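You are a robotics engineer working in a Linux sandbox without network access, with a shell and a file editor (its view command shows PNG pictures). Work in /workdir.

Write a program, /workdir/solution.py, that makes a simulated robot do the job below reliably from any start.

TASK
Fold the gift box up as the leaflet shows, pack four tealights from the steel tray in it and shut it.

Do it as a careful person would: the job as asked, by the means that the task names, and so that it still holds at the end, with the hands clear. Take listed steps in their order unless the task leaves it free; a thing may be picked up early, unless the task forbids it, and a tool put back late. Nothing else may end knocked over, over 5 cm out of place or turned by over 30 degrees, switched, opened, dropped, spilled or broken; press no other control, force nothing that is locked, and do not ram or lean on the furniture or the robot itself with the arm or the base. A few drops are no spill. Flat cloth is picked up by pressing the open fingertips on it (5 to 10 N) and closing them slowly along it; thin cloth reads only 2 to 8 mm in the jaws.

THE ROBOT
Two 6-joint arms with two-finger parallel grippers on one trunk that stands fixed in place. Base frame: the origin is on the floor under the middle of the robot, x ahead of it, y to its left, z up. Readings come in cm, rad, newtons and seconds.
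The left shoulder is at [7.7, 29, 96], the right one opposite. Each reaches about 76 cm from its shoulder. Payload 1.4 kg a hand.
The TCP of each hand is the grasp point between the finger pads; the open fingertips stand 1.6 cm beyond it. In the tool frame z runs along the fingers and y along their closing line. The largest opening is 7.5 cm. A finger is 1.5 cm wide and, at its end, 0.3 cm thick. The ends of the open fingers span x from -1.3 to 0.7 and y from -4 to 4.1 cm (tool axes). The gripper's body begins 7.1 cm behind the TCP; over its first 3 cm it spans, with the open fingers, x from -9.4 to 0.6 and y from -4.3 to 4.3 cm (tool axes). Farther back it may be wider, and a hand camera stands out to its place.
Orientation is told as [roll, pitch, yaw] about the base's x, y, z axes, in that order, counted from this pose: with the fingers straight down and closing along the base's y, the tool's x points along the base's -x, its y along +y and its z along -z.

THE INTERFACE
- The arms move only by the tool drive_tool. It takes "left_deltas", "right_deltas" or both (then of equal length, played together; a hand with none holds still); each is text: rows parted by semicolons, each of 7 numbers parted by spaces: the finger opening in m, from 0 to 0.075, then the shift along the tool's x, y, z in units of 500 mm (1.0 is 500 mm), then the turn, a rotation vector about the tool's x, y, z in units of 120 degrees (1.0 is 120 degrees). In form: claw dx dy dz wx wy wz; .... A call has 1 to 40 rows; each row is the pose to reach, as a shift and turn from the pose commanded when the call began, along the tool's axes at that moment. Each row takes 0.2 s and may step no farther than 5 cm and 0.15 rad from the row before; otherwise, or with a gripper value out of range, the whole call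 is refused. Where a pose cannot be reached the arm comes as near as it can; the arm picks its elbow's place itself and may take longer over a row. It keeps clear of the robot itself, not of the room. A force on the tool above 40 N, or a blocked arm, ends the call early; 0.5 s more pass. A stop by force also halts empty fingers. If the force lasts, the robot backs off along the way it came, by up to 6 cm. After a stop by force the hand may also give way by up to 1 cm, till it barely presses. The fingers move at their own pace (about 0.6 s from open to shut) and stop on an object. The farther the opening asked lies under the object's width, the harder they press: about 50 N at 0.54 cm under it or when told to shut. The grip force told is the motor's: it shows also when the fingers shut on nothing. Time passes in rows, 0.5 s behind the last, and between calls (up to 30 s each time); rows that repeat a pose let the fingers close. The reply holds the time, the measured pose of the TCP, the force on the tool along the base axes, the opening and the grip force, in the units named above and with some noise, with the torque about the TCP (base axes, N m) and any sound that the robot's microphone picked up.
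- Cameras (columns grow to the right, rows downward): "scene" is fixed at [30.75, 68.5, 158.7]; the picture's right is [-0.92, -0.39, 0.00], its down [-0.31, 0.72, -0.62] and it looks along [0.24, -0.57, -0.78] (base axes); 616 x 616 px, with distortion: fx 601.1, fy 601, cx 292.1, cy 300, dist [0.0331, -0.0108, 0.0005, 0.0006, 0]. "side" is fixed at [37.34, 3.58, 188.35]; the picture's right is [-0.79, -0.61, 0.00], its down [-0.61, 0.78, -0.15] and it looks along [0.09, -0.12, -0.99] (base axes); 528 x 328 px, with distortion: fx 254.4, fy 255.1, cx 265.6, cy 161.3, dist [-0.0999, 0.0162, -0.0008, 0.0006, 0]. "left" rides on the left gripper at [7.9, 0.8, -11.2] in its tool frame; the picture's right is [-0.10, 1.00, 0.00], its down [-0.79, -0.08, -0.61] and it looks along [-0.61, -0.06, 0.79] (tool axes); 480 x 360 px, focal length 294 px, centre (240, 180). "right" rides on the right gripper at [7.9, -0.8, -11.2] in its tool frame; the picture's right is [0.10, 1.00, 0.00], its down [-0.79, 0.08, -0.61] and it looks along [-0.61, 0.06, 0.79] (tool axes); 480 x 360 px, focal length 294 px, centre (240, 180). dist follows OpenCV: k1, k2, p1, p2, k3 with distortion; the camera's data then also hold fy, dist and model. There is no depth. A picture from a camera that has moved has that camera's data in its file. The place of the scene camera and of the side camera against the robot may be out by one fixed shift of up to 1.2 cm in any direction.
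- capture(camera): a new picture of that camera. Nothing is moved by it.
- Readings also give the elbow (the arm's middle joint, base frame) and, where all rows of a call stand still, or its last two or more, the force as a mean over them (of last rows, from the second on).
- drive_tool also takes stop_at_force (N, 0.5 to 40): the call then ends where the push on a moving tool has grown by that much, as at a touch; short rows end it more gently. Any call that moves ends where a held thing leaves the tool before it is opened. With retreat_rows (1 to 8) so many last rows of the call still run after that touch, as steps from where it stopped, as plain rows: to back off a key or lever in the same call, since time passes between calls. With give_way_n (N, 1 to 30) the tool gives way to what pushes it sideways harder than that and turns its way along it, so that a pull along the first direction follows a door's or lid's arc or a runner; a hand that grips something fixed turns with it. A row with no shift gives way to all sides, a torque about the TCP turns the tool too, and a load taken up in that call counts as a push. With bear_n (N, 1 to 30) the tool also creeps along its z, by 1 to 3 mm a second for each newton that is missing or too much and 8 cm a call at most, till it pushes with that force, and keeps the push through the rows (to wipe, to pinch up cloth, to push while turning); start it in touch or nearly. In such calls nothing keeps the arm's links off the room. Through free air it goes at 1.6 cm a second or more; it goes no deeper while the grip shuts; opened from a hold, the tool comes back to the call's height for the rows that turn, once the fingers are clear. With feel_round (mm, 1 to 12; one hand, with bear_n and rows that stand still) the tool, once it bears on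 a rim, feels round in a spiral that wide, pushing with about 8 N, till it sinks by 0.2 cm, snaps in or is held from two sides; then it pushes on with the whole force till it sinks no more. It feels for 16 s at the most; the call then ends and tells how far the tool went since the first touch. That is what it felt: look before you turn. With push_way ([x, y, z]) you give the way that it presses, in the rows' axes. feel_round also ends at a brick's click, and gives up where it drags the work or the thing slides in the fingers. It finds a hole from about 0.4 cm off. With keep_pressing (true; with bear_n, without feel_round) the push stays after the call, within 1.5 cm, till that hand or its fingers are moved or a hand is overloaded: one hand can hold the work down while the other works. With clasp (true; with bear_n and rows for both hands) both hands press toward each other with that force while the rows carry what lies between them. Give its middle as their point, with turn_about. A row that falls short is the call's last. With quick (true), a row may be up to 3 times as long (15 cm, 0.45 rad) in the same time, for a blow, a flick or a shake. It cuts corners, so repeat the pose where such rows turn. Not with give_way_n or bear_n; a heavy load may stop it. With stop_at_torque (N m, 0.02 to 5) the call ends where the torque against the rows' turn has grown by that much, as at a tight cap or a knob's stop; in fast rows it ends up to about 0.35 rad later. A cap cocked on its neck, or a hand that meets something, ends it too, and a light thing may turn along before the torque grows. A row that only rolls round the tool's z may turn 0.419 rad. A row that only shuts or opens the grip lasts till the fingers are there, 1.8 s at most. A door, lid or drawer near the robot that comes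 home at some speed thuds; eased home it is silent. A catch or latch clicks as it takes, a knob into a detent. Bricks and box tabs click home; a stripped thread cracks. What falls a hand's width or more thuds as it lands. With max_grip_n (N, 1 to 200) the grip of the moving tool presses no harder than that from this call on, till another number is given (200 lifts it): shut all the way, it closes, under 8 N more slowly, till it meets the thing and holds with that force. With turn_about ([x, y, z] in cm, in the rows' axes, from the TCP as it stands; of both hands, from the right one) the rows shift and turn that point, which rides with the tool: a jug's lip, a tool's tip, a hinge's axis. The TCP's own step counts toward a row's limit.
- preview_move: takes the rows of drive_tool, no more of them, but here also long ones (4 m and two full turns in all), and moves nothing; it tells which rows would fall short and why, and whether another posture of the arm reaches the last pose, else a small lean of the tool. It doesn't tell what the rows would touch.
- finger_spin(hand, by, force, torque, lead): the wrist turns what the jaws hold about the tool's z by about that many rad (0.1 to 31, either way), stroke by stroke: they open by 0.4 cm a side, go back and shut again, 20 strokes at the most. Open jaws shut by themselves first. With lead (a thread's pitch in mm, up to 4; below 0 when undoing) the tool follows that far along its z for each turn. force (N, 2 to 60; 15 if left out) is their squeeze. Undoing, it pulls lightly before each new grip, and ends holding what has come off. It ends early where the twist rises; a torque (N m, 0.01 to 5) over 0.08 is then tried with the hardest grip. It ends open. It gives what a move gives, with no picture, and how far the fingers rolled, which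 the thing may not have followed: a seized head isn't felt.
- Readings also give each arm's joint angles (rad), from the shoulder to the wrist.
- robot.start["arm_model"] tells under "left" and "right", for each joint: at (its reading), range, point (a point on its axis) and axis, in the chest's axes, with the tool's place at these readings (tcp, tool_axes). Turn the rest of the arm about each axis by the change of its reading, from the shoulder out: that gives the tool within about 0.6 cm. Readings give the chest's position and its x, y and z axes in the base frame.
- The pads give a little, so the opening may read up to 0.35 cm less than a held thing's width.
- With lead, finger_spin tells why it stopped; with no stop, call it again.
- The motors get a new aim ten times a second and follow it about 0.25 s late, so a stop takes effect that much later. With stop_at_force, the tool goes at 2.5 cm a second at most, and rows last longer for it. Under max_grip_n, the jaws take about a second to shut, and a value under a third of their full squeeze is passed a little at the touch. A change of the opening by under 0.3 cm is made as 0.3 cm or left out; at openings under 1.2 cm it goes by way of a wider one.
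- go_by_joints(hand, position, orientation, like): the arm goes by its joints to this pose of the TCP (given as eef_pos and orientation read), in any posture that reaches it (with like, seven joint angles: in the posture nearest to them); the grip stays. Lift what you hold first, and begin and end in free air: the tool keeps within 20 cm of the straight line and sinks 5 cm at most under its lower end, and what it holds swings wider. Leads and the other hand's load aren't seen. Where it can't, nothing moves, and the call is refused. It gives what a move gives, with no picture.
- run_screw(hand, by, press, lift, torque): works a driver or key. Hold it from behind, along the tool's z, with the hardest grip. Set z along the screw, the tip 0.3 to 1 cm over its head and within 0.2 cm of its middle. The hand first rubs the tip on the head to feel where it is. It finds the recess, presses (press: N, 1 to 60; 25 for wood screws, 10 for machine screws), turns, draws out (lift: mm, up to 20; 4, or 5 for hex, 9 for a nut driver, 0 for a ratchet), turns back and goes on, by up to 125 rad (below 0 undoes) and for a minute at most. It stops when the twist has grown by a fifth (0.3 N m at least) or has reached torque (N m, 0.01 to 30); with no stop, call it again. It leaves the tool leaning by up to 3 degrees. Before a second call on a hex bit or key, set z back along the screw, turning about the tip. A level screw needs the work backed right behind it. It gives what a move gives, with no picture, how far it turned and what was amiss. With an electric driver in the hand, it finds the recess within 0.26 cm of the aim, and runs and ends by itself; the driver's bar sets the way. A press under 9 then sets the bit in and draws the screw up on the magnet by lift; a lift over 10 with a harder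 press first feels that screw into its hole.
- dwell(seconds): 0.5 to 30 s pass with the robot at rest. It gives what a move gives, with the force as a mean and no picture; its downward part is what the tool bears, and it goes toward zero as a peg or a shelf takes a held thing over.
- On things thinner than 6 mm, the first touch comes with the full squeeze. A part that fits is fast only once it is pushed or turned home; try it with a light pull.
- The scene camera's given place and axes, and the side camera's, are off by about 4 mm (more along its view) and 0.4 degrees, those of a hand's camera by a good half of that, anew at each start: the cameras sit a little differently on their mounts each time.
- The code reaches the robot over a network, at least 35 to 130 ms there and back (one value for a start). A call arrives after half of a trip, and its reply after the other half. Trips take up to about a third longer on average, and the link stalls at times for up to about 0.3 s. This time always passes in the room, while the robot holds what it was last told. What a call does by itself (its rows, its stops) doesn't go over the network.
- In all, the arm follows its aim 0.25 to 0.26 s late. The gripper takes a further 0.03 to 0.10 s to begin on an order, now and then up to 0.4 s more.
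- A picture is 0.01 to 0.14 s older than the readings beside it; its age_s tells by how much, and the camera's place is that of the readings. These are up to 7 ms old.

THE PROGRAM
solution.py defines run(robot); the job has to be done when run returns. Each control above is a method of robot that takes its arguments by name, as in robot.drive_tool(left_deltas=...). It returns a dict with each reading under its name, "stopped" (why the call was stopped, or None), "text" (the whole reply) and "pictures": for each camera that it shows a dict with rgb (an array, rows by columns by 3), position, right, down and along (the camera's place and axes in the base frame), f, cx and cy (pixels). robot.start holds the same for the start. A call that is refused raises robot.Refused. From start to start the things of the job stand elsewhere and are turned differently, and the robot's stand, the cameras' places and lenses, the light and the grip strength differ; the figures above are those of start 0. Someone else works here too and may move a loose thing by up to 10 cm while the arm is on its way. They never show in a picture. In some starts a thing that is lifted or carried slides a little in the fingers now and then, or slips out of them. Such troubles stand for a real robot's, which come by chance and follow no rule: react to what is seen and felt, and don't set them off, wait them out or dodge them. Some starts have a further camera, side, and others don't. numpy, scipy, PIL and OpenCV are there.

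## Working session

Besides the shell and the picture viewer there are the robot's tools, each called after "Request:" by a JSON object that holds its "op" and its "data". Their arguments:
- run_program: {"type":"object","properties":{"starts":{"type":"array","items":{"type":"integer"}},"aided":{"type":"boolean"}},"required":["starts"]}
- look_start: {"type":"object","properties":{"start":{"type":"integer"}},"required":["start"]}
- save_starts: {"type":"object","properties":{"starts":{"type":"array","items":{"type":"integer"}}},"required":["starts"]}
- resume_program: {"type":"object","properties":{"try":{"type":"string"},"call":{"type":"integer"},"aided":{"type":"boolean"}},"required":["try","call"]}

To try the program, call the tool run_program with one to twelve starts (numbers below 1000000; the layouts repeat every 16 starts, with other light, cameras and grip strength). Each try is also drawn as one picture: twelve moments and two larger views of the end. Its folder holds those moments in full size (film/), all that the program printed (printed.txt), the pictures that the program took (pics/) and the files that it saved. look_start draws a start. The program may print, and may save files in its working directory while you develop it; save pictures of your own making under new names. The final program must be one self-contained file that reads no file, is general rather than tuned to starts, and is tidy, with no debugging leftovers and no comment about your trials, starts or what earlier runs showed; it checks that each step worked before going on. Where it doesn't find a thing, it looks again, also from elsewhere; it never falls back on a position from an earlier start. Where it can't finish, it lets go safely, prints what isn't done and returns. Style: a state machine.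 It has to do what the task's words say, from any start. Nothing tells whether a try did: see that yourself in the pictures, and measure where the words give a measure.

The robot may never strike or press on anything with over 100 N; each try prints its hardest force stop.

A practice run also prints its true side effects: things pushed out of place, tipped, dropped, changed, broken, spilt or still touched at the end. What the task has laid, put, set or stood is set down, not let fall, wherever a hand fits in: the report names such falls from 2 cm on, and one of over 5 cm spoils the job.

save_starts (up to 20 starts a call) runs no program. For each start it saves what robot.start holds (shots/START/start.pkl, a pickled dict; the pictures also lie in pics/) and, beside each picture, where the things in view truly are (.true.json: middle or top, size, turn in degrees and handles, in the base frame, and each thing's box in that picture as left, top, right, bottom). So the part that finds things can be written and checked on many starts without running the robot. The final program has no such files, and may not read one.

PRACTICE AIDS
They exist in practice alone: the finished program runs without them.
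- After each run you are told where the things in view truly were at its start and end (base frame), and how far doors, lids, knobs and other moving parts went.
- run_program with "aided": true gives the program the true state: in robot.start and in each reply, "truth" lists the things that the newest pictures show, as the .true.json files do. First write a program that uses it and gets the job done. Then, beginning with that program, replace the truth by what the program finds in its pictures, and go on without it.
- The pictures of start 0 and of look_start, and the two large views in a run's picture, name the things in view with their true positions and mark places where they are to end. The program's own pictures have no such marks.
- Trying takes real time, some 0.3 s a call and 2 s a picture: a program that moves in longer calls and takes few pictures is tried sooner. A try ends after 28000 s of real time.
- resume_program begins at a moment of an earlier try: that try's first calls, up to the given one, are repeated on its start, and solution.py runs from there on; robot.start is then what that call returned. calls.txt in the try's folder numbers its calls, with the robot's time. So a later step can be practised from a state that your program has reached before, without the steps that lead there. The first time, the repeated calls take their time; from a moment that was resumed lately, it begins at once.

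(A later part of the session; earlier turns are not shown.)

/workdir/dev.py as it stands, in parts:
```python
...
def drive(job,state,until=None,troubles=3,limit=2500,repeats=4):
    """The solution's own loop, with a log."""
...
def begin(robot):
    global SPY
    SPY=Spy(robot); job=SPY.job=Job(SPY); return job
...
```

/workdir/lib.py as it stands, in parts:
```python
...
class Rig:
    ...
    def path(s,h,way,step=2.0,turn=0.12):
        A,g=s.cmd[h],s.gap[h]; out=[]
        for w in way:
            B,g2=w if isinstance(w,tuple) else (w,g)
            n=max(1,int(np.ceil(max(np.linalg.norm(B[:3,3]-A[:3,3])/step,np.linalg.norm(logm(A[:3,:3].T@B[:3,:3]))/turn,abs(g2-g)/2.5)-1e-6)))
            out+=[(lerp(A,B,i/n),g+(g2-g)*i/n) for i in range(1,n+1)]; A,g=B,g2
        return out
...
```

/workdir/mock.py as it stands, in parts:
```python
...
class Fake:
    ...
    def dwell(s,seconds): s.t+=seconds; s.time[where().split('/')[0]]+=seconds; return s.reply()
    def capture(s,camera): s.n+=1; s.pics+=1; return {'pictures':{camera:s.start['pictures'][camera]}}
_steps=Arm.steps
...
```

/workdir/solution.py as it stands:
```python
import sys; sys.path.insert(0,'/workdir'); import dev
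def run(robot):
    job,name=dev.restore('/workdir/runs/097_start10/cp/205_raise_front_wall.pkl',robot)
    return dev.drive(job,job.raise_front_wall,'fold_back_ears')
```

```bash
cd /workdir && grep -n "pictures" mock.py | head -5; sed -i 's/return {"pictures"/return {"text":"","pictures"/; s/return dict(pictures/return dict(text="",pictures/' mock.py; sed -i "s/return {'pictures'/return {'text':'','pictures'/" mock.py; timeout 500 python mock.py 8 13 2>&1 | tail -8 | cut -c1-400
cat > full.py <<'E'
import sys; sys.path.insert(0,'/workdir')
import dev
def run(robot):
    job=dev.begin(robot); dev.drive(job,job.find_things,troubles=4,repeats=4)
E
cp full.py solution.py
```

```text
62:    def capture(s,camera): s.n+=1; s.pics+=1; return {'pictures':{camera:s.start['pictures'][camera]}}
     fold_front_ears/right_walls/right_wall {'short_deg': 5.4}
     roll_front_wall/right_walls/right_wall {'short_deg': 5.4}
     raise_wings/fold_up/flatten {'short_deg': 8.9}
     raise_lid/lift_by_wing {'short_deg': 5.4}
== layout 13 calls 588 pics 126 robot s 940 cpu 8 goal [37.7 -4.5]
     raise_near_side/raise_side/fold_up {'short_deg': 4.4}
     raise_front_wall/sweep_front {'wrist_y': -38.8}
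{'find_things': 4, 'move_tray_aside': 25, 'raise_first_side': 43, 'raise_far_side': 87, 'raise_near_side': 50, 'fold_front_ears': 107, 'raise_front_wall': 45, 'roll_front_wall': 115, 'fold_back_ears': 75, 'raise_wings': 135, 'raise_flap': 52, 'pack': 87, 'raise_lid': 40, 'shut_lid': 23, 'make_room': 13, 'return_tray': 24, 'check': 2, 'finish': 3}
```

Request:
{"op": "run_program", "data": {"starts": [0,1,2,3,6,7,8,11,13,15], "aided": true}}

```text
start 0: the program ran to its end; ended at 1381 s after 814 calls; force stops 1, the hardest at 40 N; side effects: gift tray was pushed out of place; picture: runs/106_start0/film.png
truly, at the start (base frame, cm): gift box middle [52.7, 27.2, 74.1], turned -170.0 degrees; tealight middle [52.4, -17.1, 75.4], turned 69.0 degrees; gift box inside top [52.7, 27.1, 74.3], turned -170.0 degrees; tealight middle [53.8, -26.0, 75.4], turned 29.0 degrees; tealight middle [44.3, -18.4, 75.4], turned 49.0 degrees; tealight middle [45.7, -27.3, 75.4], turned 9.0 degrees; gift box right back ear middle [44.3, 14.5, 74.1], turned to 0.0 degrees (shut 90.0, open 0.0); gift box right lid wing middle [47.3, 3.9, 74.1], turned to 0.0 degrees (shut 90.0, open 0.0); gift box right side middle [42.3, 25.3, 74.1], turned to 0.0 degrees (shut 90.0, open 0.0); gift box back wall middle [54.7, 16.4, 74.1], turned to -0.0 degrees (shut 90.0, open 0.0); leaflet middle [48.0, -64.4, 125.3], turned -180.0 degrees; gift box lid middle [56.6, 6.0, 74.1], turned to 0.0 degrees (shut 90.0, open 0.0); gift box right front ear middle [40.3, 36.4, 74.1], turned to -0.0 degrees (shut 90.0, open 0.0); gift box lid flap middle [58.5, -3.9, 74.1], turned to 0.0 degrees (shut 90.0, open 0.0); gift box front wall middle [50.7, 38.1, 74.1], turned to -0.0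 degrees (shut 90.0, open 0.0); gift box left back ear middle [65.1, 18.3, 74.1], turned to 0.0 degrees (shut 90.0, open 0.0)
truly, at the end (base frame, cm): gift box middle [48.5, 5.0, 74.2], turned -179.0 degrees; tealight middle [50.7, -36.0, 75.4], turned 59.0 degrees; gift box inside top [48.5, 4.8, 74.3], turned -179.0 degrees; tealight middle [50.6, -45.1, 75.4], turned 19.0 degrees; tealight middle [42.5, -35.7, 75.4], turned 39.0 degrees; tealight middle [42.4, -44.8, 75.4], turned -2.0 degrees; gift box right lid wing middle [39.3, -17.0, 74.5], turned to 9.7 degrees (shut 90.0, open 0.0); gift box lid middle [48.8, -16.6, 74.1], turned to 0.0 degrees (shut 90.0, open 0.0); gift box right back ear middle [43.2, -3.5, 76.5], turned to 87.9 degrees (shut 90.0, open 0.0); gift box lid flap middle [48.9, -26.7, 74.2], turned to 0.6 degrees (shut 90.0, open 0.0); gift box back wall middle [48.7, -6.1, 74.1], turned to -0.0 degrees (shut 90.0, open 0.0); gift box left lid wing middle [56.3, -16.8, 76.0], turned to 96.4 degrees (shut 90.0, open 0.0); gift box left back ear middle [54.1, -3.0, 76.5], turned to 94.4 degrees (shut 90.0, open 0.0); gift box right side middle [40.4, 4.9, 76.6], turned to 90.3 degrees (shut 90.0, open 0.0); steel tray middle [46.6, -40.5, 74.6], turned 179.0 degrees; gift box left side middle [56.7, 5.1, 76.6], turned to 90.0 degrees (shut 90.0, open 0.0)
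truly, parts that move: gift box right back ear turns from 90 (shut) to 0 (open) degrees: 0 at the start, -32.6 to 148.2 on the way, 87.9 at the end; gift box right lid wing turns from 90 (shut) to 0 (open) degrees: 0 at the start, 0 to 35.5 on the way, 9.7 at the end; gift box right side turns from 90 (shut) to 0 (open) degrees: 0 at the start, 0 to 149.3 on the way, 90.3 at the end; gift box back wall turns from 90 (shut) to 0 (open) degrees: -0 at the start, -0.9 to 1.4 on the way, -0 at the end; gift box lid turns from 90 (shut) to 0 (open) degrees: 0 at the start, -1.1 to 0.1 on the way, 0 at the end; gift box right front ear turns from 90 (shut) to 0 (open) degrees: -0 at the start, -32 to 148.6 on the way, 89.6 at the end; gift box lid flap turns from 90 (shut) to 0 (open) degrees: 0 at the start, 0 to 0.6 on the way, 0.6 at the end; gift box front wall turns from 90 (shut) to 0 (open) degrees: -0 at the start, -0 to 90.6 on the way, 89.5 at the end

start 1: the program ran to its end; ended at 1130 s after 708 calls; force stops 0; side effects: none; picture: runs/106_start1/film.png
truly, at the start (base frame, cm): gift box middle [45.3, 37.7, 74.1], turned 176.0 degrees; tealight middle [41.4, -8.0, 75.4], turned -127.0 degrees; gift box inside top [45.3, 37.5, 74.3], turned 176.0 degrees; tealight middle [48.6, -13.4, 75.4], turned -87.0 degrees; tealight middle [36.5, -14.6, 75.4], turned -107.0 degrees; tealight middle [43.7, -20.0, 75.4], turned -67.0 degrees; gift box right lid wing middle [34.3, 16.4, 74.1], turned to 0.0 degrees (shut 90.0, open 0.0); gift box right back ear middle [34.1, 27.4, 74.1], turned to 0.0 degrees (shut 90.0, open 0.0); gift box lid middle [43.9, 16.1, 74.1], turned to 0.0 degrees (shut 90.0, open 0.0); gift box lid flap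 middle [43.2, 6.0, 74.1], turned to 0.0 degrees (shut 90.0, open 0.0); gift box back wall middle [44.6, 26.6, 74.1], turned to -0.0 degrees (shut 90.0, open 0.0); steel tray middle [42.6, -14.0, 74.6], turned 53.0 degrees; gift box left lid wing middle [53.4, 15.1, 74.1], turned to 0.0 degrees (shut 90.0, open 0.0); gift box right side middle [34.8, 38.4, 74.1], turned to 0.0 degrees (shut 90.0, open 0.0); gift box left back ear middle [55.1, 26.0, 74.1], turned to 0.0 degrees (shut 90.0, open 0.0); gift box left side middle [55.9, 36.9, 74.1], turned to 0.0 degrees (shut 90.0, open 0.0)
truly, at the end (base frame, cm): gift box middle [41.2, 10.7, 74.1], turned 178.0 degrees; tealight middle [44.8, 13.4, 75.3], turned -19.0 degrees; gift box inside top [41.2, 10.6, 74.3], turned 178.0 degrees; tealight middle [38.8, 14.1, 75.3], turned 59.0 degrees; tealight middle [44.7, 7.3, 75.3], turned -5.0 degrees; tealight middle [38.1, 7.1, 75.3], turned 101.0 degrees; leaflet middle [38.0, -54.4, 125.3], turned -180.0 degrees; gift box wall top middle [41.5, 19.1, 79.0], turned to 81.4 degrees (shut 90.0, open 0.0); gift box right front ear middle [36.3, 19.3, 76.6], turned to 89.6 degrees (shut 90.0, open 0.0); gift box front wall middle [41.5, 19.4, 76.6], turned to 89.5 degrees (shut 90.0, open 0.0); gift box inner wall middle [41.5, 18.7, 76.7], turned to 97.7 degrees (shut 90.0, open 0.0); gift box lid flap middle [41.5, 18.3, 76.3], turned to 85.1 degrees (shut 90.0, open 0.0); steel tray middle [43.7, -13.6, 74.6], turned 55.0 degrees; gift box left front ear middle [46.7, 18.9, 76.5], turned to 89.6 degrees (shut 90.0, open 0.0); gift box right side middle [33.0, 11.1, 76.6], turned to 89.6 degrees (shut 90.0, open 0.0); gift box right lid wing middle [33.5, 10.6, 76.7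], turned to 92.6 degrees (shut 90.0, open 0.0)
truly, parts that move: gift box right lid wing turns from 90 (shut) to 0 (open) degrees: 0 at the start, 0 to 161.7 on the way, 92.6 at the end; gift box right back ear turns from 90 (shut) to 0 (open) degrees: 0 at the start, -25.3 to 152.9 on the way, 89.4 at the end; gift box lid turns from 90 (shut) to 0 (open) degrees: 0 at the start, -3 to 94.7 on the way, 94.7 at the end; gift box lid flap turns from 90 (shut) to 0 (open) degrees: 0 at the start, 0 to 109.1 on the way, 85.1 at the end; gift box back wall turns from 90 (shut) to 0 (open) degrees: -0 at the start, -0.8 to 90.6 on the way, 87.6 at the end; gift box left lid wing turns from 90 (shut) to 0 (open) degrees: 0 at the start, 0 to 164.8 on the way, 96.3 at the end; gift box right side turns from 90 (shut) to 0 (open) degrees: 0 at the start, 0 to 146.8 on the way, 89.6 at the end; gift box left back ear turns from 90 (shut) to 0 (open) degrees: 0 at the start, -56.3 to 157.5 on the way, 90.3 at the end

start 2: the program ran to its end; ended at 1029 s after 642 calls; force stops 0; side effects: none; picture: runs/106_start2/film.png
truly, at the start (base frame, cm): gift box middle [32.5, 18.7, 74.1], turned 6.0 degrees; tealight middle [30.2, -35.4, 75.4], turned 116.0 degrees; gift box inside top [32.5, 18.9, 74.3], turned 6.0 degrees; tealight middle [38.9, -37.6, 75.4], turned 76.0 degrees; tealight middle [40.9, -29.6, 75.4], turned 96.0 degrees; tealight middle [32.2, -27.4, 75.4], turned 136.0 degrees; steel tray middle [35.5, -32.5, 74.6], turned -104.0 degrees; gift box inner wall middle [34.3, 2.3, 74.1], turned to 0.0 degrees (shut 90.0, open 0.0); gift box left front ear middle [23.3, 6.4, 74.1], turned to -0.0 degrees (shut 90.0, open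 0.0); gift box wall top middle [34.0, 5.0, 74.1], turned to -0.0 degrees (shut 90.0, open 0.0); gift box front wall middle [33.7, 7.7, 74.1], turned to -0.0 degrees (shut 90.0, open 0.0); gift box left side middle [22.0, 17.6, 74.1], turned to -0.0 degrees (shut 90.0, open 0.0); gift box right front ear middle [44.3, 8.7, 74.1], turned to -0.0 degrees (shut 90.0, open 0.0); gift box right side middle [43.0, 19.9, 74.1], turned to 0.0 degrees (shut 90.0, open 0.0); leaflet middle [61.3, 8.7, 87.3], turned -106.0 degrees; gift box left back ear middle [20.8, 28.5, 74.1], turned to 0.0 degrees (shut 90.0, open 0.0)
truly, at the end (base frame, cm): gift box middle [38.1, -6.7, 74.1], turned -4.0 degrees; tealight middle [34.8, -9.4, 75.3], turned -134.0 degrees; gift box inside top [38.1, -6.6, 74.3], turned -4.0 degrees; tealight middle [42.6, -8.9, 75.3], turned -116.0 degrees; tealight middle [34.1, -4.2, 75.3], turned 158.0 degrees; tealight middle [42.0, -2.5, 75.3], turned -162.0 degrees; steel tray middle [36.9, -32.6, 74.6], turned -101.0 degrees; gift box wall top middle [37.5, -15.1, 79.0], turned to 81.9 degrees (shut 90.0, open 0.0); gift box left front ear middle [32.3, -14.7, 76.6], turned to 89.6 degrees (shut 90.0, open 0.0); gift box front wall middle [37.5, -15.4, 76.6], turned to 89.5 degrees (shut 90.0, open 0.0); gift box inner wall middle [37.6, -14.7, 76.7], turned to 97.2 degrees (shut 90.0, open 0.0); gift box lid flap middle [37.6, -14.3, 76.3], turned to 87.1 degrees (shut 90.0, open 0.0); gift box lid middle [38.2, -6.2, 78.6], turned to 93.0 degrees (shut 90.0, open 0.0); gift box left side middle [30.0, -6.2, 76.6], turned to 89.5 degrees (shut 90.0, open 0.0); gift box left lid wing middle [30.6, -5.9, 76.8], turned to 94.8 degrees (shut 90.0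, open 0.0); leaflet middle [38.0, -69.4, 125.3], turned -180.0 degrees
truly, parts that move: gift box inner wall turns from 90 (shut) to 0 (open) degrees: 0 at the start, -1 to 109.8 on the way, 97.2 at the end; gift box left front ear turns from 90 (shut) to 0 (open) degrees: -0 at the start, -42.8 to 146.6 on the way, 89.6 at the end; gift box wall top turns from 90 (shut) to 0 (open) degrees: -0 at the start, -1.5 to 98.7 on the way, 81.9 at the end; gift box front wall turns from 90 (shut) to 0 (open) degrees: -0 at the start, -0 to 90.7 on the way, 89.5 at the end; gift box left side turns from 90 (shut) to 0 (open) degrees: -0 at the start, -0 to 152.3 on the way, 89.5 at the end; gift box right front ear turns from 90 (shut) to 0 (open) degrees: -0 at the start, -65 to 114.4 on the way, 89.6 at the end; gift box right side turns from 90 (shut) to 0 (open) degrees: 0 at the start, 0 to 156.6 on the way, 89.5 at the end; gift box left back ear turns from 90 (shut) to 0 (open) degrees: 0 at the start, -43.2 to 147.2 on the way, 89.5 at the end

start 3: the program ran to its end; ended at 953 s after 618 calls; force stops 1, the hardest at 40 N; side effects: none; picture: runs/106_start3/film.png
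truly, at the start (base frame, cm): gift box middle [32.5, 29.7, 74.1], turned 166.0 degrees; tealight middle [37.1, -18.6, 75.4], turned 175.0 degrees; gift box inside top [32.5, 29.6, 74.3], turned 166.0 degrees; tealight middle [33.2, -26.7, 75.4], turned -145.0 degrees; tealight middle [40.6, -30.2, 75.4], turned -165.0 degrees; tealight middle [44.5, -22.1, 75.4], turned 155.0 degrees; steel tray middle [38.8, -24.4, 74.6], turned -25.0 degrees; gift box lid middle [27.3, 8.7, 74.1], turned to -0.0 degrees (shut 90.0, open 0.0); gift box left lid wing middle [36.5, 6.1, 74.1], turned to 0.0 degrees (shut 90.0, open 0.0); gift box back wall middle [29.9, 19.0, 74.1], turned to -0.0 degrees (shut 90.0, open 0.0); gift box left back ear middle [40.1, 16.5, 74.1], turned to 0.0 degrees (shut 90.0, open 0.0); gift box lid flap middle [24.9, -1.0, 74.1], turned to 0.0 degrees (shut 90.0, open 0.0); gift box right lid wing middle [18.0, 10.7, 74.1], turned to 0.0 degrees (shut 90.0, open 0.0); gift box right back ear middle [19.6, 21.6, 74.1], turned to 0.0 degrees (shut 90.0, open 0.0); gift box left side middle [42.8, 27.2, 74.1], turned to -0.0 degrees (shut 90.0, open 0.0); gift box right side middle [22.3, 32.3, 74.1], turned to -0.0 degrees (shut 90.0, open 0.0)
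truly, at the end (base frame, cm): gift box middle [37.9, 7.7, 74.1], turned 177.0 degrees; tealight middle [42.0, 12.4, 75.3], turned -77.0 degrees; gift box inside top [37.9, 7.6, 74.3], turned 177.0 degrees; tealight middle [35.2, 11.1, 75.3], turned 14.0 degrees; tealight middle [41.3, 4.9, 75.3], turned -128.0 degrees; tealight middle [34.7, 4.6, 75.3], turned -5.0 degrees; steel tray middle [39.3, -24.5, 74.6], turned -24.0 degrees; gift box wall top middle [38.3, 16.1, 79.0], turned to 81.1 degrees (shut 90.0, open 0.0); gift box right front ear middle [33.1, 16.3, 76.6], turned to 89.6 degrees (shut 90.0, open 0.0); gift box front wall middle [38.3, 16.4, 76.6], turned to 89.5 degrees (shut 90.0, open 0.0); gift box inner wall middle [38.3, 15.7, 76.7], turned to 98.0 degrees (shut 90.0, open 0.0); leaflet middle [38.0, -64.4, 125.3], turned -180.0 degrees; gift box lid flap middle [38.3, 15.3, 76.3], turned to 85.8 degrees (shut 90.0, open 0.0); gift box left front ear middle [43.6, 15.8, 76.6], turned to 89.6 degrees (shut 90.0, open 0.0); gift box right side middle [29.8, 8.1, 76.6], turned to 89.5 degrees (shut 90.0, open 0.0); gift box right lid wing middle [30.4, 7.7, 76.8], turned to 95.7 degrees (shut 90.0, open 0.0)
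truly, parts that move: gift box lid turns from 90 (shut) to 0 (open) degrees: -0 at the start, -2.5 to 94.1 on the way, 94.1 at the end; gift box left lid wing turns from 90 (shut) to 0 (open) degrees: 0 at the start, 0 to 166.5 on the way, 97.7 at the end; gift box back wall turns from 90 (shut) to 0 (open) degrees: -0 at the start, -0.3 to 90.5 on the way, 88.2 at the end; gift box left back ear turns from 90 (shut) to 0 (open) degrees: 0 at the start, -59.8 to 150.2 on the way, 89.5 at the end; gift box lid flap turns from 90 (shut) to 0 (open) degrees: 0 at the start, 0 to 111.4 on the way, 85.8 at the end; gift box right lid wing turns from 90 (shut) to 0 (open) degrees: 0 at the start, 0 to 164.2 on the way, 95.7 at the end; gift box right back ear turns from 90 (shut) to 0 (open) degrees: 0 at the start, -29 to 143.9 on the way, 89.5 at the end; gift box left side turns from 90 (shut) to 0 (open) degrees: -0 at the start, -0 to 155.1 on the way, 90 at the end

start 6: the program ran to its end; ended at 1066 s after 713 calls; force stops 1, the hardest at 40 N; side effects: none; picture: runs/106_start6/film.png
truly, at the start (base frame, cm): gift box middle [38.6, 37.2, 74.1], turned -178.0 degrees; tealight middle [51.3, -12.0, 75.4], turned -28.0 degrees; gift box inside top [38.6, 37.0, 74.3], turned -178.0 degrees; tealight middle [42.3, -12.4, 75.4], turned -68.0 degrees; tealight middle [51.0, -3.8, 75.4], turned -48.0 degrees; tealight middle [42.0, -4.2, 75.4], turned -88.0 degrees; gift box right back ear middle [28.4, 25.9, 74.1], turned to 0.0 degrees (shut 90.0, open 0.0); gift box back wall middle [38.9, 26.1, 74.1], turned to -0.0 degrees (shut 90.0, open 0.0); gift box right lid wing middle [29.6, 15.0, 74.1], turned to 0.0 degrees (shut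 90.0, open 0.0); gift box lid middle [39.2, 15.6, 74.1], turned to 0.0 degrees (shut 90.0, open 0.0); gift box right side middle [28.0, 36.9, 74.1], turned to 0.0 degrees (shut 90.0, open 0.0); gift box left lid wing middle [48.8, 15.5, 74.1], turned to 0.0 degrees (shut 90.0, open 0.0); gift box left back ear middle [49.4, 26.5, 74.1], turned to 0.0 degrees (shut 90.0, open 0.0); gift box lid flap middle [39.5, 5.5, 74.1], turned to 0.0 degrees (shut 90.0, open 0.0); steel tray middle [46.7, -8.1, 74.6], turned 92.0 degrees; gift box left side middle [49.2, 37.5, 74.1], turned to 0.0 degrees (shut 90.0, open 0.0)
truly, at the end (base frame, cm): gift box middle [37.5, 12.9, 74.1], turned -178.0 degrees; tealight middle [40.8, 15.9, 75.3], turned -34.0 degrees; gift box inside top [37.5, 12.7, 74.3], turned -178.0 degrees; tealight middle [34.5, 9.1, 75.3], turned 49.0 degrees; tealight middle [33.9, 15.8, 75.3], turned 10.0 degrees; tealight middle [41.0, 9.8, 75.3], turned 81.0 degrees; gift box wall top middle [37.1, 21.3, 79.0], turned to 81.7 degrees (shut 90.0, open 0.0); leaflet middle [43.0, -54.4, 125.3], turned -180.0 degrees; gift box right front ear middle [31.9, 21.0, 76.6], turned to 89.6 degrees (shut 90.0, open 0.0); gift box front wall middle [37.1, 21.6, 76.6], turned to 89.5 degrees (shut 90.0, open 0.0); gift box inner wall middle [37.2, 20.9, 76.7], turned to 97.3 degrees (shut 90.0, open 0.0); gift box lid flap middle [37.2, 20.5, 76.3], turned to 86.8 degrees (shut 90.0, open 0.0); gift box left front ear middle [42.4, 21.4, 76.6], turned to 89.6 degrees (shut 90.0, open 0.0); gift box lid middle [37.5, 12.3, 78.6], turned to 93.2 degrees (shut 90.0, open 0.0); gift box right side middle [29.3, 12.6, 76.6], turned to 89.5 degrees (shut 90.0, open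 0.0); gift box right lid wing middle [29.9, 12.3, 76.8], turned to 92.4 degrees (shut 90.0, open 0.0)
truly, parts that move: gift box right back ear turns from 90 (shut) to 0 (open) degrees: 0 at the start, -30.2 to 150.8 on the way, 89.5 at the end; gift box back wall turns from 90 (shut) to 0 (open) degrees: -0 at the start, -0.9 to 90.5 on the way, 89.1 at the end; gift box right lid wing turns from 90 (shut) to 0 (open) degrees: 0 at the start, 0 to 163.4 on the way, 92.4 at the end; gift box lid turns from 90 (shut) to 0 (open) degrees: 0 at the start, -3.1 to 93.2 on the way, 93.2 at the end; gift box right side turns from 90 (shut) to 0 (open) degrees: 0 at the start, 0 to 148.8 on the way, 89.5 at the end; gift box left lid wing turns from 90 (shut) to 0 (open) degrees: 0 at the start, 0 to 163 on the way, 95.4 at the end; gift box left back ear turns from 90 (shut) to 0 (open) degrees: 0 at the start, -70.9 to 160.8 on the way, 90.1 at the end; gift box lid flap turns from 90 (shut) to 0 (open) degrees: 0 at the start, 0 to 109 on the way, 86.8 at the end

start 7: the program ran to its end; ended at 927 s after 584 calls; force stops 0; side effects: gift tray was pushed out of place; gift front is still touched; picture: runs/106_start7/film.png
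truly, at the start (base frame, cm): gift box middle [43.5, 22.7, 74.1], turned 177.0 degrees; tealight middle [51.2, -23.4, 75.4], turned 113.0 degrees; gift box inside top [43.5, 22.5, 74.3], turned 177.0 degrees; tealight middle [58.4, -28.9, 75.4], turned 73.0 degrees; tealight middle [53.4, -35.4, 75.4], turned 53.0 degrees; tealight middle [46.2, -29.9, 75.4], turned 93.0 degrees; gift box right lid wing middle [33.0, 1.2, 74.1], turned to 0.0 degrees (shut 90.0, open 0.0); gift box right back ear middle [32.5, 12.1, 74.1], turned to 0.0 degrees (shut 90.0, open 0.0); gift box lid middle [42.6, 1.1, 74.1], turned to 0.0 degrees (shut 90.0, open 0.0); gift box back wall middle [43.0, 11.6, 74.1], turned to -0.0 degrees (shut 90.0, open 0.0); gift box lid flap middle [42.1, -9.0, 74.1], turned to 0.0 degrees (shut 90.0, open 0.0); gift box right side middle [33.0, 23.1, 74.1], turned to 0.0 degrees (shut 90.0, open 0.0); gift box left lid wing middle [52.1, 0.3, 74.1], turned to 0.0 degrees (shut 90.0, open 0.0); gift box left back ear middle [53.6, 11.2, 74.1], turned to 0.0 degrees (shut 90.0, open 0.0); leaflet middle [48.0, -69.4, 125.3], turned -180.0 degrees; gift box right front ear middle [33.5, 34.4, 74.1], turned to -0.0 degrees (shut 90.0, open 0.0)
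truly, at the end (base frame, cm): gift box middle [38.2, 7.4, 74.1], turned -180.0 degrees; tealight middle [40.7, 8.8, 75.3], turned -152.0 degrees; gift box inside top [38.2, 7.2, 74.3], turned -180.0 degrees; tealight middle [35.0, 3.9, 75.3], turned -115.0 degrees; tealight middle [34.2, 9.2, 75.3], turned 169.0 degrees; tealight middle [41.8, 3.5, 75.3], turned -144.0 degrees; gift box wall top middle [38.2, 15.8, 79.0], turned to 79.8 degrees (shut 90.0, open 0.0); gift box front wall middle [38.2, 16.1, 76.6], turned to 89.5 degrees (shut 90.0, open 0.0); gift box inner wall middle [38.2, 15.4, 76.7], turned to 99.2 degrees (shut 90.0, open 0.0); gift box left front ear middle [43.5, 15.7, 76.6], turned to 89.9 degrees (shut 90.0, open 0.0); gift box right front ear middle [32.9, 15.7, 76.6], turned to 89.8 degrees (shut 90.0, open 0.0); gift box lid flap middle [38.3, -18.9, 86.1], turned to 56.3 degrees (shut 90.0, open 0.0); gift box left side middle [46.4, 7.4, 76.6], turned to 88.6 degrees (shut 90.0, open 0.0); gift box right side middle [30.0, 7.4, 76.6], turned to 88.7 degrees (shut 90.0, open 0.0); gift box left back ear middle [43.8, -0.8, 76.6], turned to 91.7 degrees (shut 90.0, open 0.0); gift box lid middle [38.3, -12.5, 79.2], turned to 36.9 degrees (shut 90.0, open 0.0)
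truly, parts that move: gift box right lid wing turns from 90 (shut) to 0 (open) degrees: 0 at the start, 0 to 163 on the way, 94.5 at the end; gift box right back ear turns from 90 (shut) to 0 (open) degrees: 0 at the start, -33.7 to 153.9 on the way, 91.7 at the end; gift box lid turns from 90 (shut) to 0 (open) degrees: 0 at the start, -0.7 to 36.9 on the way, 36.9 at the end; gift box back wall turns from 90 (shut) to 0 (open) degrees: -0 at the start, -0.4 to 4.1 on the way, 0.6 at the end; gift box lid flap turns from 90 (shut) to 0 (open) degrees: 0 at the start, 0 to 106.4 on the way, 56.3 at the end; gift box right side turns from 90 (shut) to 0 (open) degrees: 0 at the start, 0 to 149.6 on the way, 88.7 at the end; gift box left lid wing turns from 90 (shut) to 0 (open) degrees: 0 at the start, 0 to 164.6 on the way, 96.4 at the end; gift box left back ear turns from 90 (shut) to 0 (open) degrees: 0 at the start, -65.9 to 154.2 on the way, 91.7 at the end

start 8: the program ran to its end; ended at 1180 s after 747 calls; force stops 0; side effects: none; picture: runs/106_start8/film.png
truly, at the start (base frame, cm): gift box middle [49.7, 36.2, 74.1], turned -156.0 degrees; tealight middle [48.1, -16.2, 75.4], turned 110.0 degrees; gift box inside top [49.8, 36.0, 74.3], turned -156.0 degrees; tealight middle [42.8, -22.4, 75.4], turned 90.0 degrees; tealight middle [49.7, -28.2, 75.4], turned 50.0 degrees; tealight middle [55.0, -22.0, 75.4], turned 70.0 degrees; steel tray middle [48.9, -22.2, 74.6], turned -130.0 degrees; gift box right back ear middle [44.5, 21.8, 74.1], turned to 0.0 degrees (shut 90.0, open 0.0); gift box right lid wing middle [49.7, 12.2, 74.1], turned to 0.0 degrees (shut 90.0, open 0.0); gift box right side middle [40.0,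 31.9, 74.1], turned to -0.0 degrees (shut 90.0, open 0.0); gift box back wall middle [54.1, 26.0, 74.1], turned to -0.0 degrees (shut 90.0, open 0.0); gift box lid middle [58.4, 16.3, 74.1], turned to 0.0 degrees (shut 90.0, open 0.0); gift box right front ear middle [35.6, 42.2, 74.1], turned to -0.0 degrees (shut 90.0, open 0.0); gift box lid flap middle [62.4, 7.1, 74.1], turned to 0.0 degrees (shut 90.0, open 0.0)
truly, at the end (base frame, cm): gift box middle [42.2, 7.6, 74.1], turned 176.0 degrees; tealight middle [46.4, 10.7, 75.3], turned -161.0 degrees; gift box inside top [42.2, 7.4, 74.3], turned 176.0 degrees; tealight middle [40.2, 11.7, 75.3], turned -114.0 degrees; tealight middle [46.0, 4.4, 75.3], turned 156.0 degrees; tealight middle [39.2, 4.6, 75.3], turned -150.0 degrees; steel tray middle [50.8, -21.7, 74.6], turned -132.0 degrees; gift box right front ear middle [37.5, 16.3, 76.6], turned to 89.6 degrees (shut 90.0, open 0.0); gift box wall top middle [42.7, 15.9, 79.0], turned to 80.2 degrees (shut 90.0, open 0.0); gift box front wall middle [42.7, 16.3, 76.6], turned to 89.5 degrees (shut 90.0, open 0.0); gift box inner wall middle [42.7, 15.6, 76.7], turned to 98.8 degrees (shut 90.0, open 0.0); gift box lid flap middle [42.6, 15.1, 76.3], turned to 85.0 degrees (shut 90.0, open 0.0); leaflet middle [53.0, -59.4, 125.3], turned -180.0 degrees; gift box left front ear middle [47.9, 15.6, 76.5], turned to 89.6 degrees (shut 90.0, open 0.0); gift box right side middle [34.0, 8.1, 76.6], turned to 89.7 degrees (shut 90.0, open 0.0); gift box right lid wing middle [34.5, 7.6, 76.7], turned to 91.2 degrees (shut 90.0, open 0.0)
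truly, parts that move: gift box right back ear turns from 90 (shut) to 0 (open) degrees: 0 at the start, -26.2 to 143.3 on the way, 89.4 at the end; gift box right lid wing turns from 90 (shut) to 0 (open) degrees: 0 at the start, 0 to 158.3 on the way, 91.2 at the end; gift box right side turns from 90 (shut) to 0 (open) degrees: -0 at the start, -0 to 147.2 on the way, 89.7 at the end; gift box back wall turns from 90 (shut) to 0 (open) degrees: -0 at the start, -0.9 to 90.5 on the way, 87.5 at the end; gift box lid turns from 90 (shut) to 0 (open) degrees: 0 at the start, -2.1 to 94.8 on the way, 94.8 at the end; gift box right front ear turns from 90 (shut) to 0 (open) degrees: -0 at the start, -25.8 to 149.3 on the way, 89.6 at the end; gift box lid flap turns from 90 (shut) to 0 (open) degrees: 0 at the start, 0 to 108.1 on the way, 85 at the end; gift box front wall turns from 90 (shut) to 0 (open) degrees: -0 at the start, -0 to 90.6 on the way, 89.5 at the end

start 11: the program ran to its end; ended at 1108 s after 702 calls; force stops 0; side effects: none; picture: runs/106_start11/film.png
truly, at the start (base frame, cm): gift box middle [43.1, 37.1, 74.1], turned 164.0 degrees; tealight middle [35.3, -7.2, 75.4], turned -141.0 degrees; gift box inside top [43.1, 37.0, 74.3], turned 164.0 degrees; tealight middle [28.9, -12.4, 75.4], turned -121.0 degrees; tealight middle [34.6, -19.4, 75.4], turned -81.0 degrees; tealight middle [41.0, -14.2, 75.4], turned -101.0 degrees; gift box lid middle [37.3, 16.3, 74.1], turned to 0.0 degrees (shut 90.0, open 0.0); gift box right lid wing middle [28.0, 18.6, 74.1], turned to 0.0 degrees (shut 90.0, open 0.0); steel tray middle [35.0, -13.3, 74.6], turned 39.0 degrees; gift box back wall middle [40.1, 26.5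, 74.1], turned to -0.0 degrees (shut 90.0, open 0.0); gift box right back ear middle [30.0, 29.4, 74.1], turned to 0.0 degrees (shut 90.0, open 0.0); gift box lid flap middle [34.6, 6.6, 74.1], turned to 0.0 degrees (shut 90.0, open 0.0); gift box left lid wing middle [46.4, 13.4, 74.1], turned to 0.0 degrees (shut 90.0, open 0.0); gift box left back ear middle [50.3, 23.7, 74.1], turned to 0.0 degrees (shut 90.0, open 0.0); gift box right side middle [33.0, 40.0, 74.1], turned to 0.0 degrees (shut 90.0, open 0.0); gift box left side middle [53.3, 34.3, 74.1], turned to 0.0 degrees (shut 90.0, open 0.0)
truly, at the end (base frame, cm): gift box middle [39.0, 11.6, 74.1], turned 175.0 degrees; tealight middle [43.0, 14.3, 75.3], turned -79.0 degrees; gift box inside top [39.0, 11.4, 74.3], turned 175.0 degrees; tealight middle [36.3, 14.6, 75.3], turned 14.0 degrees; tealight middle [42.3, 8.3, 75.3], turned -131.0 degrees; tealight middle [35.7, 8.3, 75.3], turned -5.0 degrees; leaflet middle [38.0, -54.4, 125.3], turned -180.0 degrees; gift box wall top middle [39.7, 19.9, 79.0], turned to 80.1 degrees (shut 90.0, open 0.0); gift box right front ear middle [34.5, 20.3, 76.6], turned to 89.6 degrees (shut 90.0, open 0.0); gift box front wall middle [39.8, 20.3, 76.6], turned to 89.5 degrees (shut 90.0, open 0.0); steel tray middle [35.4, -14.3, 74.6], turned 39.0 degrees; gift box inner wall middle [39.7, 19.5, 76.7], turned to 98.9 degrees (shut 90.0, open 0.0); gift box lid flap middle [39.7, 19.1, 76.3], turned to 85.0 degrees (shut 90.0, open 0.0); gift box left front ear middle [44.9, 19.5, 76.5], turned to 89.6 degrees (shut 90.0, open 0.0); gift box right side middle [30.9, 12.3, 76.6], turned to 89.7 degrees (shut 90.0, open 0.0); gift box right lid wing middle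 [31.5, 11.8, 76.8], turned to 95.7 degrees (shut 90.0, open 0.0)
truly, parts that move: gift box lid turns from 90 (shut) to 0 (open) degrees: 0 at the start, -2.1 to 94.7 on the way, 94.7 at the end; gift box right lid wing turns from 90 (shut) to 0 (open) degrees: 0 at the start, 0 to 165 on the way, 95.7 at the end; gift box back wall turns from 90 (shut) to 0 (open) degrees: -0 at the start, -0.8 to 90.5 on the way, 87.6 at the end; gift box right back ear turns from 90 (shut) to 0 (open) degrees: 0 at the start, -13.2 to 152 on the way, 90 at the end; gift box lid flap turns from 90 (shut) to 0 (open) degrees: 0 at the start, 0 to 106.8 on the way, 85 at the end; gift box left lid wing turns from 90 (shut) to 0 (open) degrees: 0 at the start, 0 to 167.2 on the way, 97.1 at the end; gift box left back ear turns from 90 (shut) to 0 (open) degrees: 0 at the start, -63.5 to 163.1 on the way, 89.5 at the end; gift box right side turns from 90 (shut) to 0 (open) degrees: 0 at the start, 0 to 140.9 on the way, 89.7 at the end

start 13: the program ran to its end; ended at 807 s after 566 calls; force stops 1, the hardest at 40 N; side effects: gift tray was pushed out of place; gift is still touched; picture: runs/106_start13/film.png
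truly, at the start (base frame, cm): gift box middle [47.4, 37.1, 74.1], turned 19.0 degrees; tealight middle [54.9, -5.4, 75.4], turned 42.0 degrees; gift box inside top [47.4, 37.3, 74.3], turned 19.0 degrees; tealight middle [44.3, -11.3, 75.4], turned -18.0 degrees; tealight middle [47.1, -2.8, 75.4], turned 22.0 degrees; tealight middle [52.1, -13.9, 75.4], turned 2.0 degrees; leaflet middle [43.0, -59.4, 125.3], turned -180.0 degrees; gift box left front ear middle [41.1, 23.0, 74.1], turned to -0.0 degrees (shut 90.0, open 0.0); gift box left side middle [37.4, 33.7, 74.1], turned to 0.0 degrees (shut 90.0, open 0.0); gift box inner wall middle [52.8, 21.5, 74.1], turned to 0.0 degrees (shut 90.0, open 0.0); gift box wall top middle [51.9, 24.0, 74.1], turned to -0.0 degrees (shut 90.0, open 0.0); gift box front wall middle [51.0, 26.6, 74.1], turned to -0.0 degrees (shut 90.0, open 0.0); gift box left back ear middle [33.9, 44.1, 74.1], turned to 0.0 degrees (shut 90.0, open 0.0); steel tray middle [49.6, -8.4, 74.6], turned 162.0 degrees; gift box right front ear middle [61.1, 29.9, 74.1], turned to -0.0 degrees (shut 90.0, open 0.0)
truly, at the end (base frame, cm): gift box middle [40.5, -4.6, 74.1], turned -1.0 degrees; tealight middle [40.8, -34.9, 75.4], turned 40.0 degrees; gift box inside top [40.5, -4.4, 74.3], turned -1.0 degrees; tealight middle [40.7, -43.9, 75.4], turned -1.0 degrees; tealight middle [48.8, -44.0, 75.4], turned 19.0 degrees; tealight middle [49.0, -35.0, 75.4], turned 59.0 degrees; gift box back wall middle [40.6, 6.5, 74.2], turned to 0.3 degrees (shut 90.0, open 0.0); gift box left back ear middle [31.8, 6.5, 76.5], turned to -14.3 degrees (shut 90.0, open 0.0); gift box left side middle [32.3, -4.5, 76.6], turned to 89.4 degrees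 (shut 90.0, open 0.0); gift box wall top middle [40.4, -12.9, 79.0], turned to 82.5 degrees (shut 90.0, open 0.0); gift box front wall middle [40.4, -13.2, 76.6], turned to 89.4 degrees (shut 90.0, open 0.0); gift box inner wall middle [40.4, -12.5, 76.7], turned to 96.6 degrees (shut 90.0, open 0.0); gift box right side middle [48.6, -4.7, 76.6], turned to 90.0 degrees (shut 90.0, open 0.0); gift box right back ear middle [50.4, 5.8, 76.5], turned to -36.9 degrees (shut 90.0, open 0.0); gift box right front ear middle [45.6, -13.0, 76.6], turned to 89.6 degrees (shut 90.0, open 0.0); gift box lid middle [40.8, 17.1, 74.2], turned to -0.3 degrees (shut 90.0, open 0.0)
truly, parts that move: gift box left front ear turns from 90 (shut) to 0 (open) degrees: -0 at the start, -32.4 to 149.6 on the way, 89.6 at the end; gift box left side turns from 90 (shut) to 0 (open) degrees: 0 at the start, 0 to 149.4 on the way, 89.4 at the end; gift box inner wall turns from 90 (shut) to 0 (open) degrees: 0 at the start, -0.8 to 110.2 on the way, 96.6 at the end; gift box wall top turns from 90 (shut) to 0 (open) degrees: -0 at the start, -1.2 to 97.7 on the way, 82.5 at the end; gift box front wall turns from 90 (shut) to 0 (open) degrees: -0 at the start, -0 to 90.6 on the way, 89.4 at the end; gift box left back ear turns from 90 (shut) to 0 (open) degrees: 0 at the start, -33 to 0 on the way, -14.3 at the end; gift box right front ear turns from 90 (shut) to 0 (open) degrees: -0 at the start, -68.5 to 140.9 on the way, 89.6 at the end; gift box back wall turns from 90 (shut) to 0 (open) degrees: -0 at the start, -0 to 0.9 on the way, 0.3 at the end

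start 15: the program ran to its end; ended at 1602 s after 941 calls; force stops 0; side effects: gift tray was pushed out of place; picture: runs/106_start15/film.png
truly, at the start (base frame, cm): gift box middle [51.3, 37.2, 74.1], turned 162.0 degrees; tealight middle [48.0, -10.8, 75.4], turned 39.0 degrees; gift box inside top [51.2, 37.0, 74.3], turned 162.0 degrees; tealight middle [56.2, -10.9, 75.4], turned 59.0 degrees; tealight middle [56.1, -19.9, 75.4], turned 19.0 degrees; tealight middle [47.9, -19.8, 75.4], turned -1.0 degrees; gift box right lid wing middle [35.5, 19.2, 74.1], turned to 0.0 degrees (shut 90.0, open 0.0); gift box lid flap middle [41.6, 7.0, 74.1], turned to 0.0 degrees (shut 90.0, open 0.0); gift box lid middle [44.7, 16.6, 74.1], turned to 0.0 degrees (shut 90.0, open 0.0); gift box right back ear middle [37.9, 29.9, 74.1], turned to 0.0 degrees (shut 90.0, open 0.0); steel tray middle [52.1, -15.3, 74.6], turned 179.0 degrees; gift box back wall middle [47.9, 26.6, 74.1], turned to -0.0 degrees (shut 90.0, open 0.0); gift box left lid wing middle [53.7, 13.4, 74.1], turned to 0.0 degrees (shut 90.0, open 0.0); gift box right side middle [41.2, 40.4, 74.1], turned to 0.0 degrees (shut 90.0, open 0.0); gift box left back ear middle [58.0, 23.5, 74.1], turned to 0.0 degrees (shut 90.0, open 0.0)
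truly, at the end (base frame, cm): gift box middle [41.0, 7.4, 74.2], turned -180.0 degrees; tealight middle [41.9, -35.1, 75.4], turned 53.0 degrees; gift box inside top [41.0, 7.2, 74.3], turned -180.0 degrees; tealight middle [49.2, -32.5, 75.4], turned 62.0 degrees; tealight middle [50.4, -42.2, 75.4], turned 28.0 degrees; tealight middle [43.0, -42.8, 75.4], turned 6.0 degrees; gift box lid flap middle [41.1, -24.3, 74.2], turned to 0.0 degrees (shut 90.0, open 0.0); steel tray middle [44.7, -36.0, 74.6], turned 179.0 degrees; gift box right lid wing middle [33.4, -14.6, 76.0], turned to 92.5 degrees (shut 90.0, open 0.0); gift box lid middle [41.0, -14.2, 74.2], turned to -0.0 degrees (shut 90.0, open 0.0); gift box left lid wing middle [48.5, -14.5, 76.0], turned to 96.5 degrees (shut 90.0, open 0.0); gift box back wall middle [41.0, -3.7, 74.2], turned to 0.0 degrees (shut 90.0, open 0.0); gift box right back ear middle [35.6, -1.0, 76.5], turned to 89.6 degrees (shut 90.0, open 0.0); gift box left back ear middle [46.5, -0.7, 76.6], turned to 94.0 degrees (shut 90.0, open 0.0); gift box wall top middle [40.9, 15.8, 79.0], turned to 80.6 degrees (shut 90.0, open 0.0); gift box right side middle [32.8, 7.4, 76.6], turned to 90.1 degrees (shut 90.0, open 0.0)
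truly, parts that move: gift box right lid wing turns from 90 (shut) to 0 (open) degrees: 0 at the start, 0 to 158.7 on the way, 92.5 at the end; gift box lid flap turns from 90 (shut) to 0 (open) degrees: 0 at the start, 0 to 0.7 on the way, 0 at the end; gift box lid turns from 90 (shut) to 0 (open) degrees: 0 at the start, -1.1 to 0.1 on the way, -0 at the end; gift box right back ear turns from 90 (shut) to 0 (open) degrees: 0 at the start, -27.8 to 152.2 on the way, 89.6 at the end; gift box back wall turns from 90 (shut) to 0 (open) degrees: -0 at the start, -0.7 to 1.5 on the way, 0 at the end; gift box left lid wing turns from 90 (shut) to 0 (open) degrees: 0 at the start, 0 to 165.5 on the way, 96.5 at the end; gift box right side turns from 90 (shut) to 0 (open) degrees: 0 at the start, 0 to 148.1 on the way, 90.1 at the end; gift box left back ear turns from 90 (shut) to 0 (open) degrees: 0 at the start, -28.9 to 159.8 on the way, 94 at the end
```

```bash
cd /workdir && python sm.py 106 0 7 13 15; grep -c leant runs/106_start*/log.txt | tr '\n' ' '; grep -h TROUBLE runs/106_start{1,2,3,6,8,11}/log.txt | cut -c1-200
```

```text
## 106_start0 |first@27 43:s+=9 59:s+=18 71:s+=60 |far@71 95:s-=8 104:s-=23 115:s-=77 118!F !!Stopped r10 force on tool passed i in raise_far_side/raise_side/fold_up 123:fe-=-16(-1) 135:s-=85,fe-=-32(-11) 145:fe-=-48(-19) |near@145 172:s+=85 |front_ears@180 204:fe+=87 223:s-=76,fe-=92 244:s+=91,s-=90 |front@244 294:fr=12 298:rim=4 319:fr=50,rim=27(50),in=28(2) |roll_front@319 344!click 349:fr=90,rim=90(81),in=90(98) |back_ears@349 373:be+=87 393:be-=94 |wings@395 420:w-=6(0) 481:w-=17 493:w-=78 !!Failed wing- does not stay up in raise_wings/fold_up 510:w-=95 515:fr=97(90) 546:w+=8(0) 597:w+=17(12) . . !!Failed wing+ does not stay up in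 raise_wings/fold_up . . . . . . . . !!Failed wing+ does not stay up in raise_wings/fold_up . . . . . . . . !!Failed wing+ does not stay up in raise_wings/fold_up
  END raise_wings call 814 t 1381 real 1733 bk=-0 fr=90 in=98 be-=94 fe-=90 w-=96 s-=90 lid=0 fl=1 be+=88 fe+=90 w+=10 s+=90 rim=81 | 48.5 5.0 -179
## 106_start7 |first@26 42:s+=16 55:s+=68 |far@55 80:s-=16 92:s-=79 102:s-=92,fe-=-16(-34) |near@102 129:s+=88 |front_ears@129 154:fe+=87 172:s-=81,fe-=82 194:s-=92 |front@194 220:fr=12 244:fr=52,rim=25(46),in=25(2) |roll_front@244 272!click 277:fr=90,rim=90(80),in=90(99) |back_ears@277 304:be+=90 323:be-=91 |wings@325 340:w-=15(20) 350:w-=78 360:w-=97 385:w+=17 396:w+=69 404:w+=95 |flap@404 430:fl=13(19) 440:fl=25(35) 460:fl=53 |pack@460 464:fr=98? 473:fr=97(90) 538:be-=91(75) |lid@538 542:rim=100(80) 560:lid=7? 568:lid=30? 576:bk=7? 584:lid=30(37),w-=105? ENOUGH in raise_lid
  END raise_lid call 584 t 927 real 1313 bk=1 fr=90 in=99 be-=92 fe-=90 w-=96 s-=89 lid=37 fl=56 be+=92 fe+=90 w+=94 s+=89 rim=80 | 38.2 7.4 -180
## 106_start13 |first@25 41:s-=10 50:s-=18 62:s-=67 |far@62 87:s+=8 96:s+=20 107:s+=78 116:s+=93,be+=-16(-37) |near@116 144:s-=88 |front_ears@144 169:s+=82,fe+=83 187:fe-=88 198:s+=90 |front@209 235:fr=16 259:fr=51,rim=26(50),in=27(2) |roll_front@259 284!click 289:fr=87,rim=43(80),in=43(99) 346!F !!Stopped r8 force on tool passed i in roll_front_wall/tuck_front/move 354:rim=90(82),in=90(97) 390:rim=44(82),in=42(97) ENOUGH in roll_front_wall
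  END roll_front_wall call 566 t 807 real 1250 bk=0 fr=89 in=97 be-=-14 fe-=90 w-=0 s-=89 lid=-0 fl=0 be+=-37 fe+=90 w+=0 s+=90 rim=82 | 40.5 -4.6 -1
## 106_start15 |first@28 44:s+=7 53:s+=19 65:s+=67 |far@65 90:s-=7 99:s-=21 112:s-=78 122:s-=87 |near@122 146:s+=87 |front_ears@146 171:fe+=89 190:s-=74,fe-=88 212:s-=88 |front@212 251:fr=17 277:fr=56(50),rim=25(47),in=26(2) |roll_front@277 303!click 308:fr=91,rim=90(80),in=90(99) |back_ears@308 332:be+=89 351:be-=94 |wings@353 386:w-=17(22) 397:w-=79 407:w-=98 433:w+=19 444:w+=70 452:w+=93 |flap@452 !!Failed flap does not stay up in raise_flap/fold_up . !!Failed flap does not stay up in raise_flap/fold_up !!Failed flap does not stay up in raise_flap/fold_up !!Failed flap does not stay up in raise_flap/fold_up ENOUGH in raise_flap
  END raise_flap call 941 t 1602 real 2025 bk=0 fr=90 in=98 be-=94 fe-=90 w-=96 s-=89 lid=-0 fl=0 be+=90 fe+=90 w+=92 s+=90 rim=81 | 41.0 7.4 -180
runs/106_start0/log.txt:0 runs/106_start1/log.txt:0 runs/106_start11/log.txt:0 runs/106_start13/log.txt:0 runs/106_start15/log.txt:0 runs/106_start2/log.txt:0 runs/106_start3/log.txt:0 runs/106_start6/log.txt:0 runs/106_start7/log.txt:0 runs/106_start8/log.txt:0 TROUBLE Failed the front ear+ does not stay in in fold_front_ears/fold_ear
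TROUBLE Stopped stopped in row 3 (right hand): the force on the tool passed its limit at 40 N (the readings are from after the stop); the commanded pose is now the measured one in fold_back_ears/fold_
TROUBLE Failed the tray is not where it was in move_tray_aside/slide_tray
TROUBLE Stopped stopped in row 5 (right hand): the force on the tool passed its limit at 40 N (the readings are from after the stop); the commanded pose is now the measured one in return_tray/slide_tr
TROUBLE Failed the wing- does not stay up in raise_wings/fold_up
```

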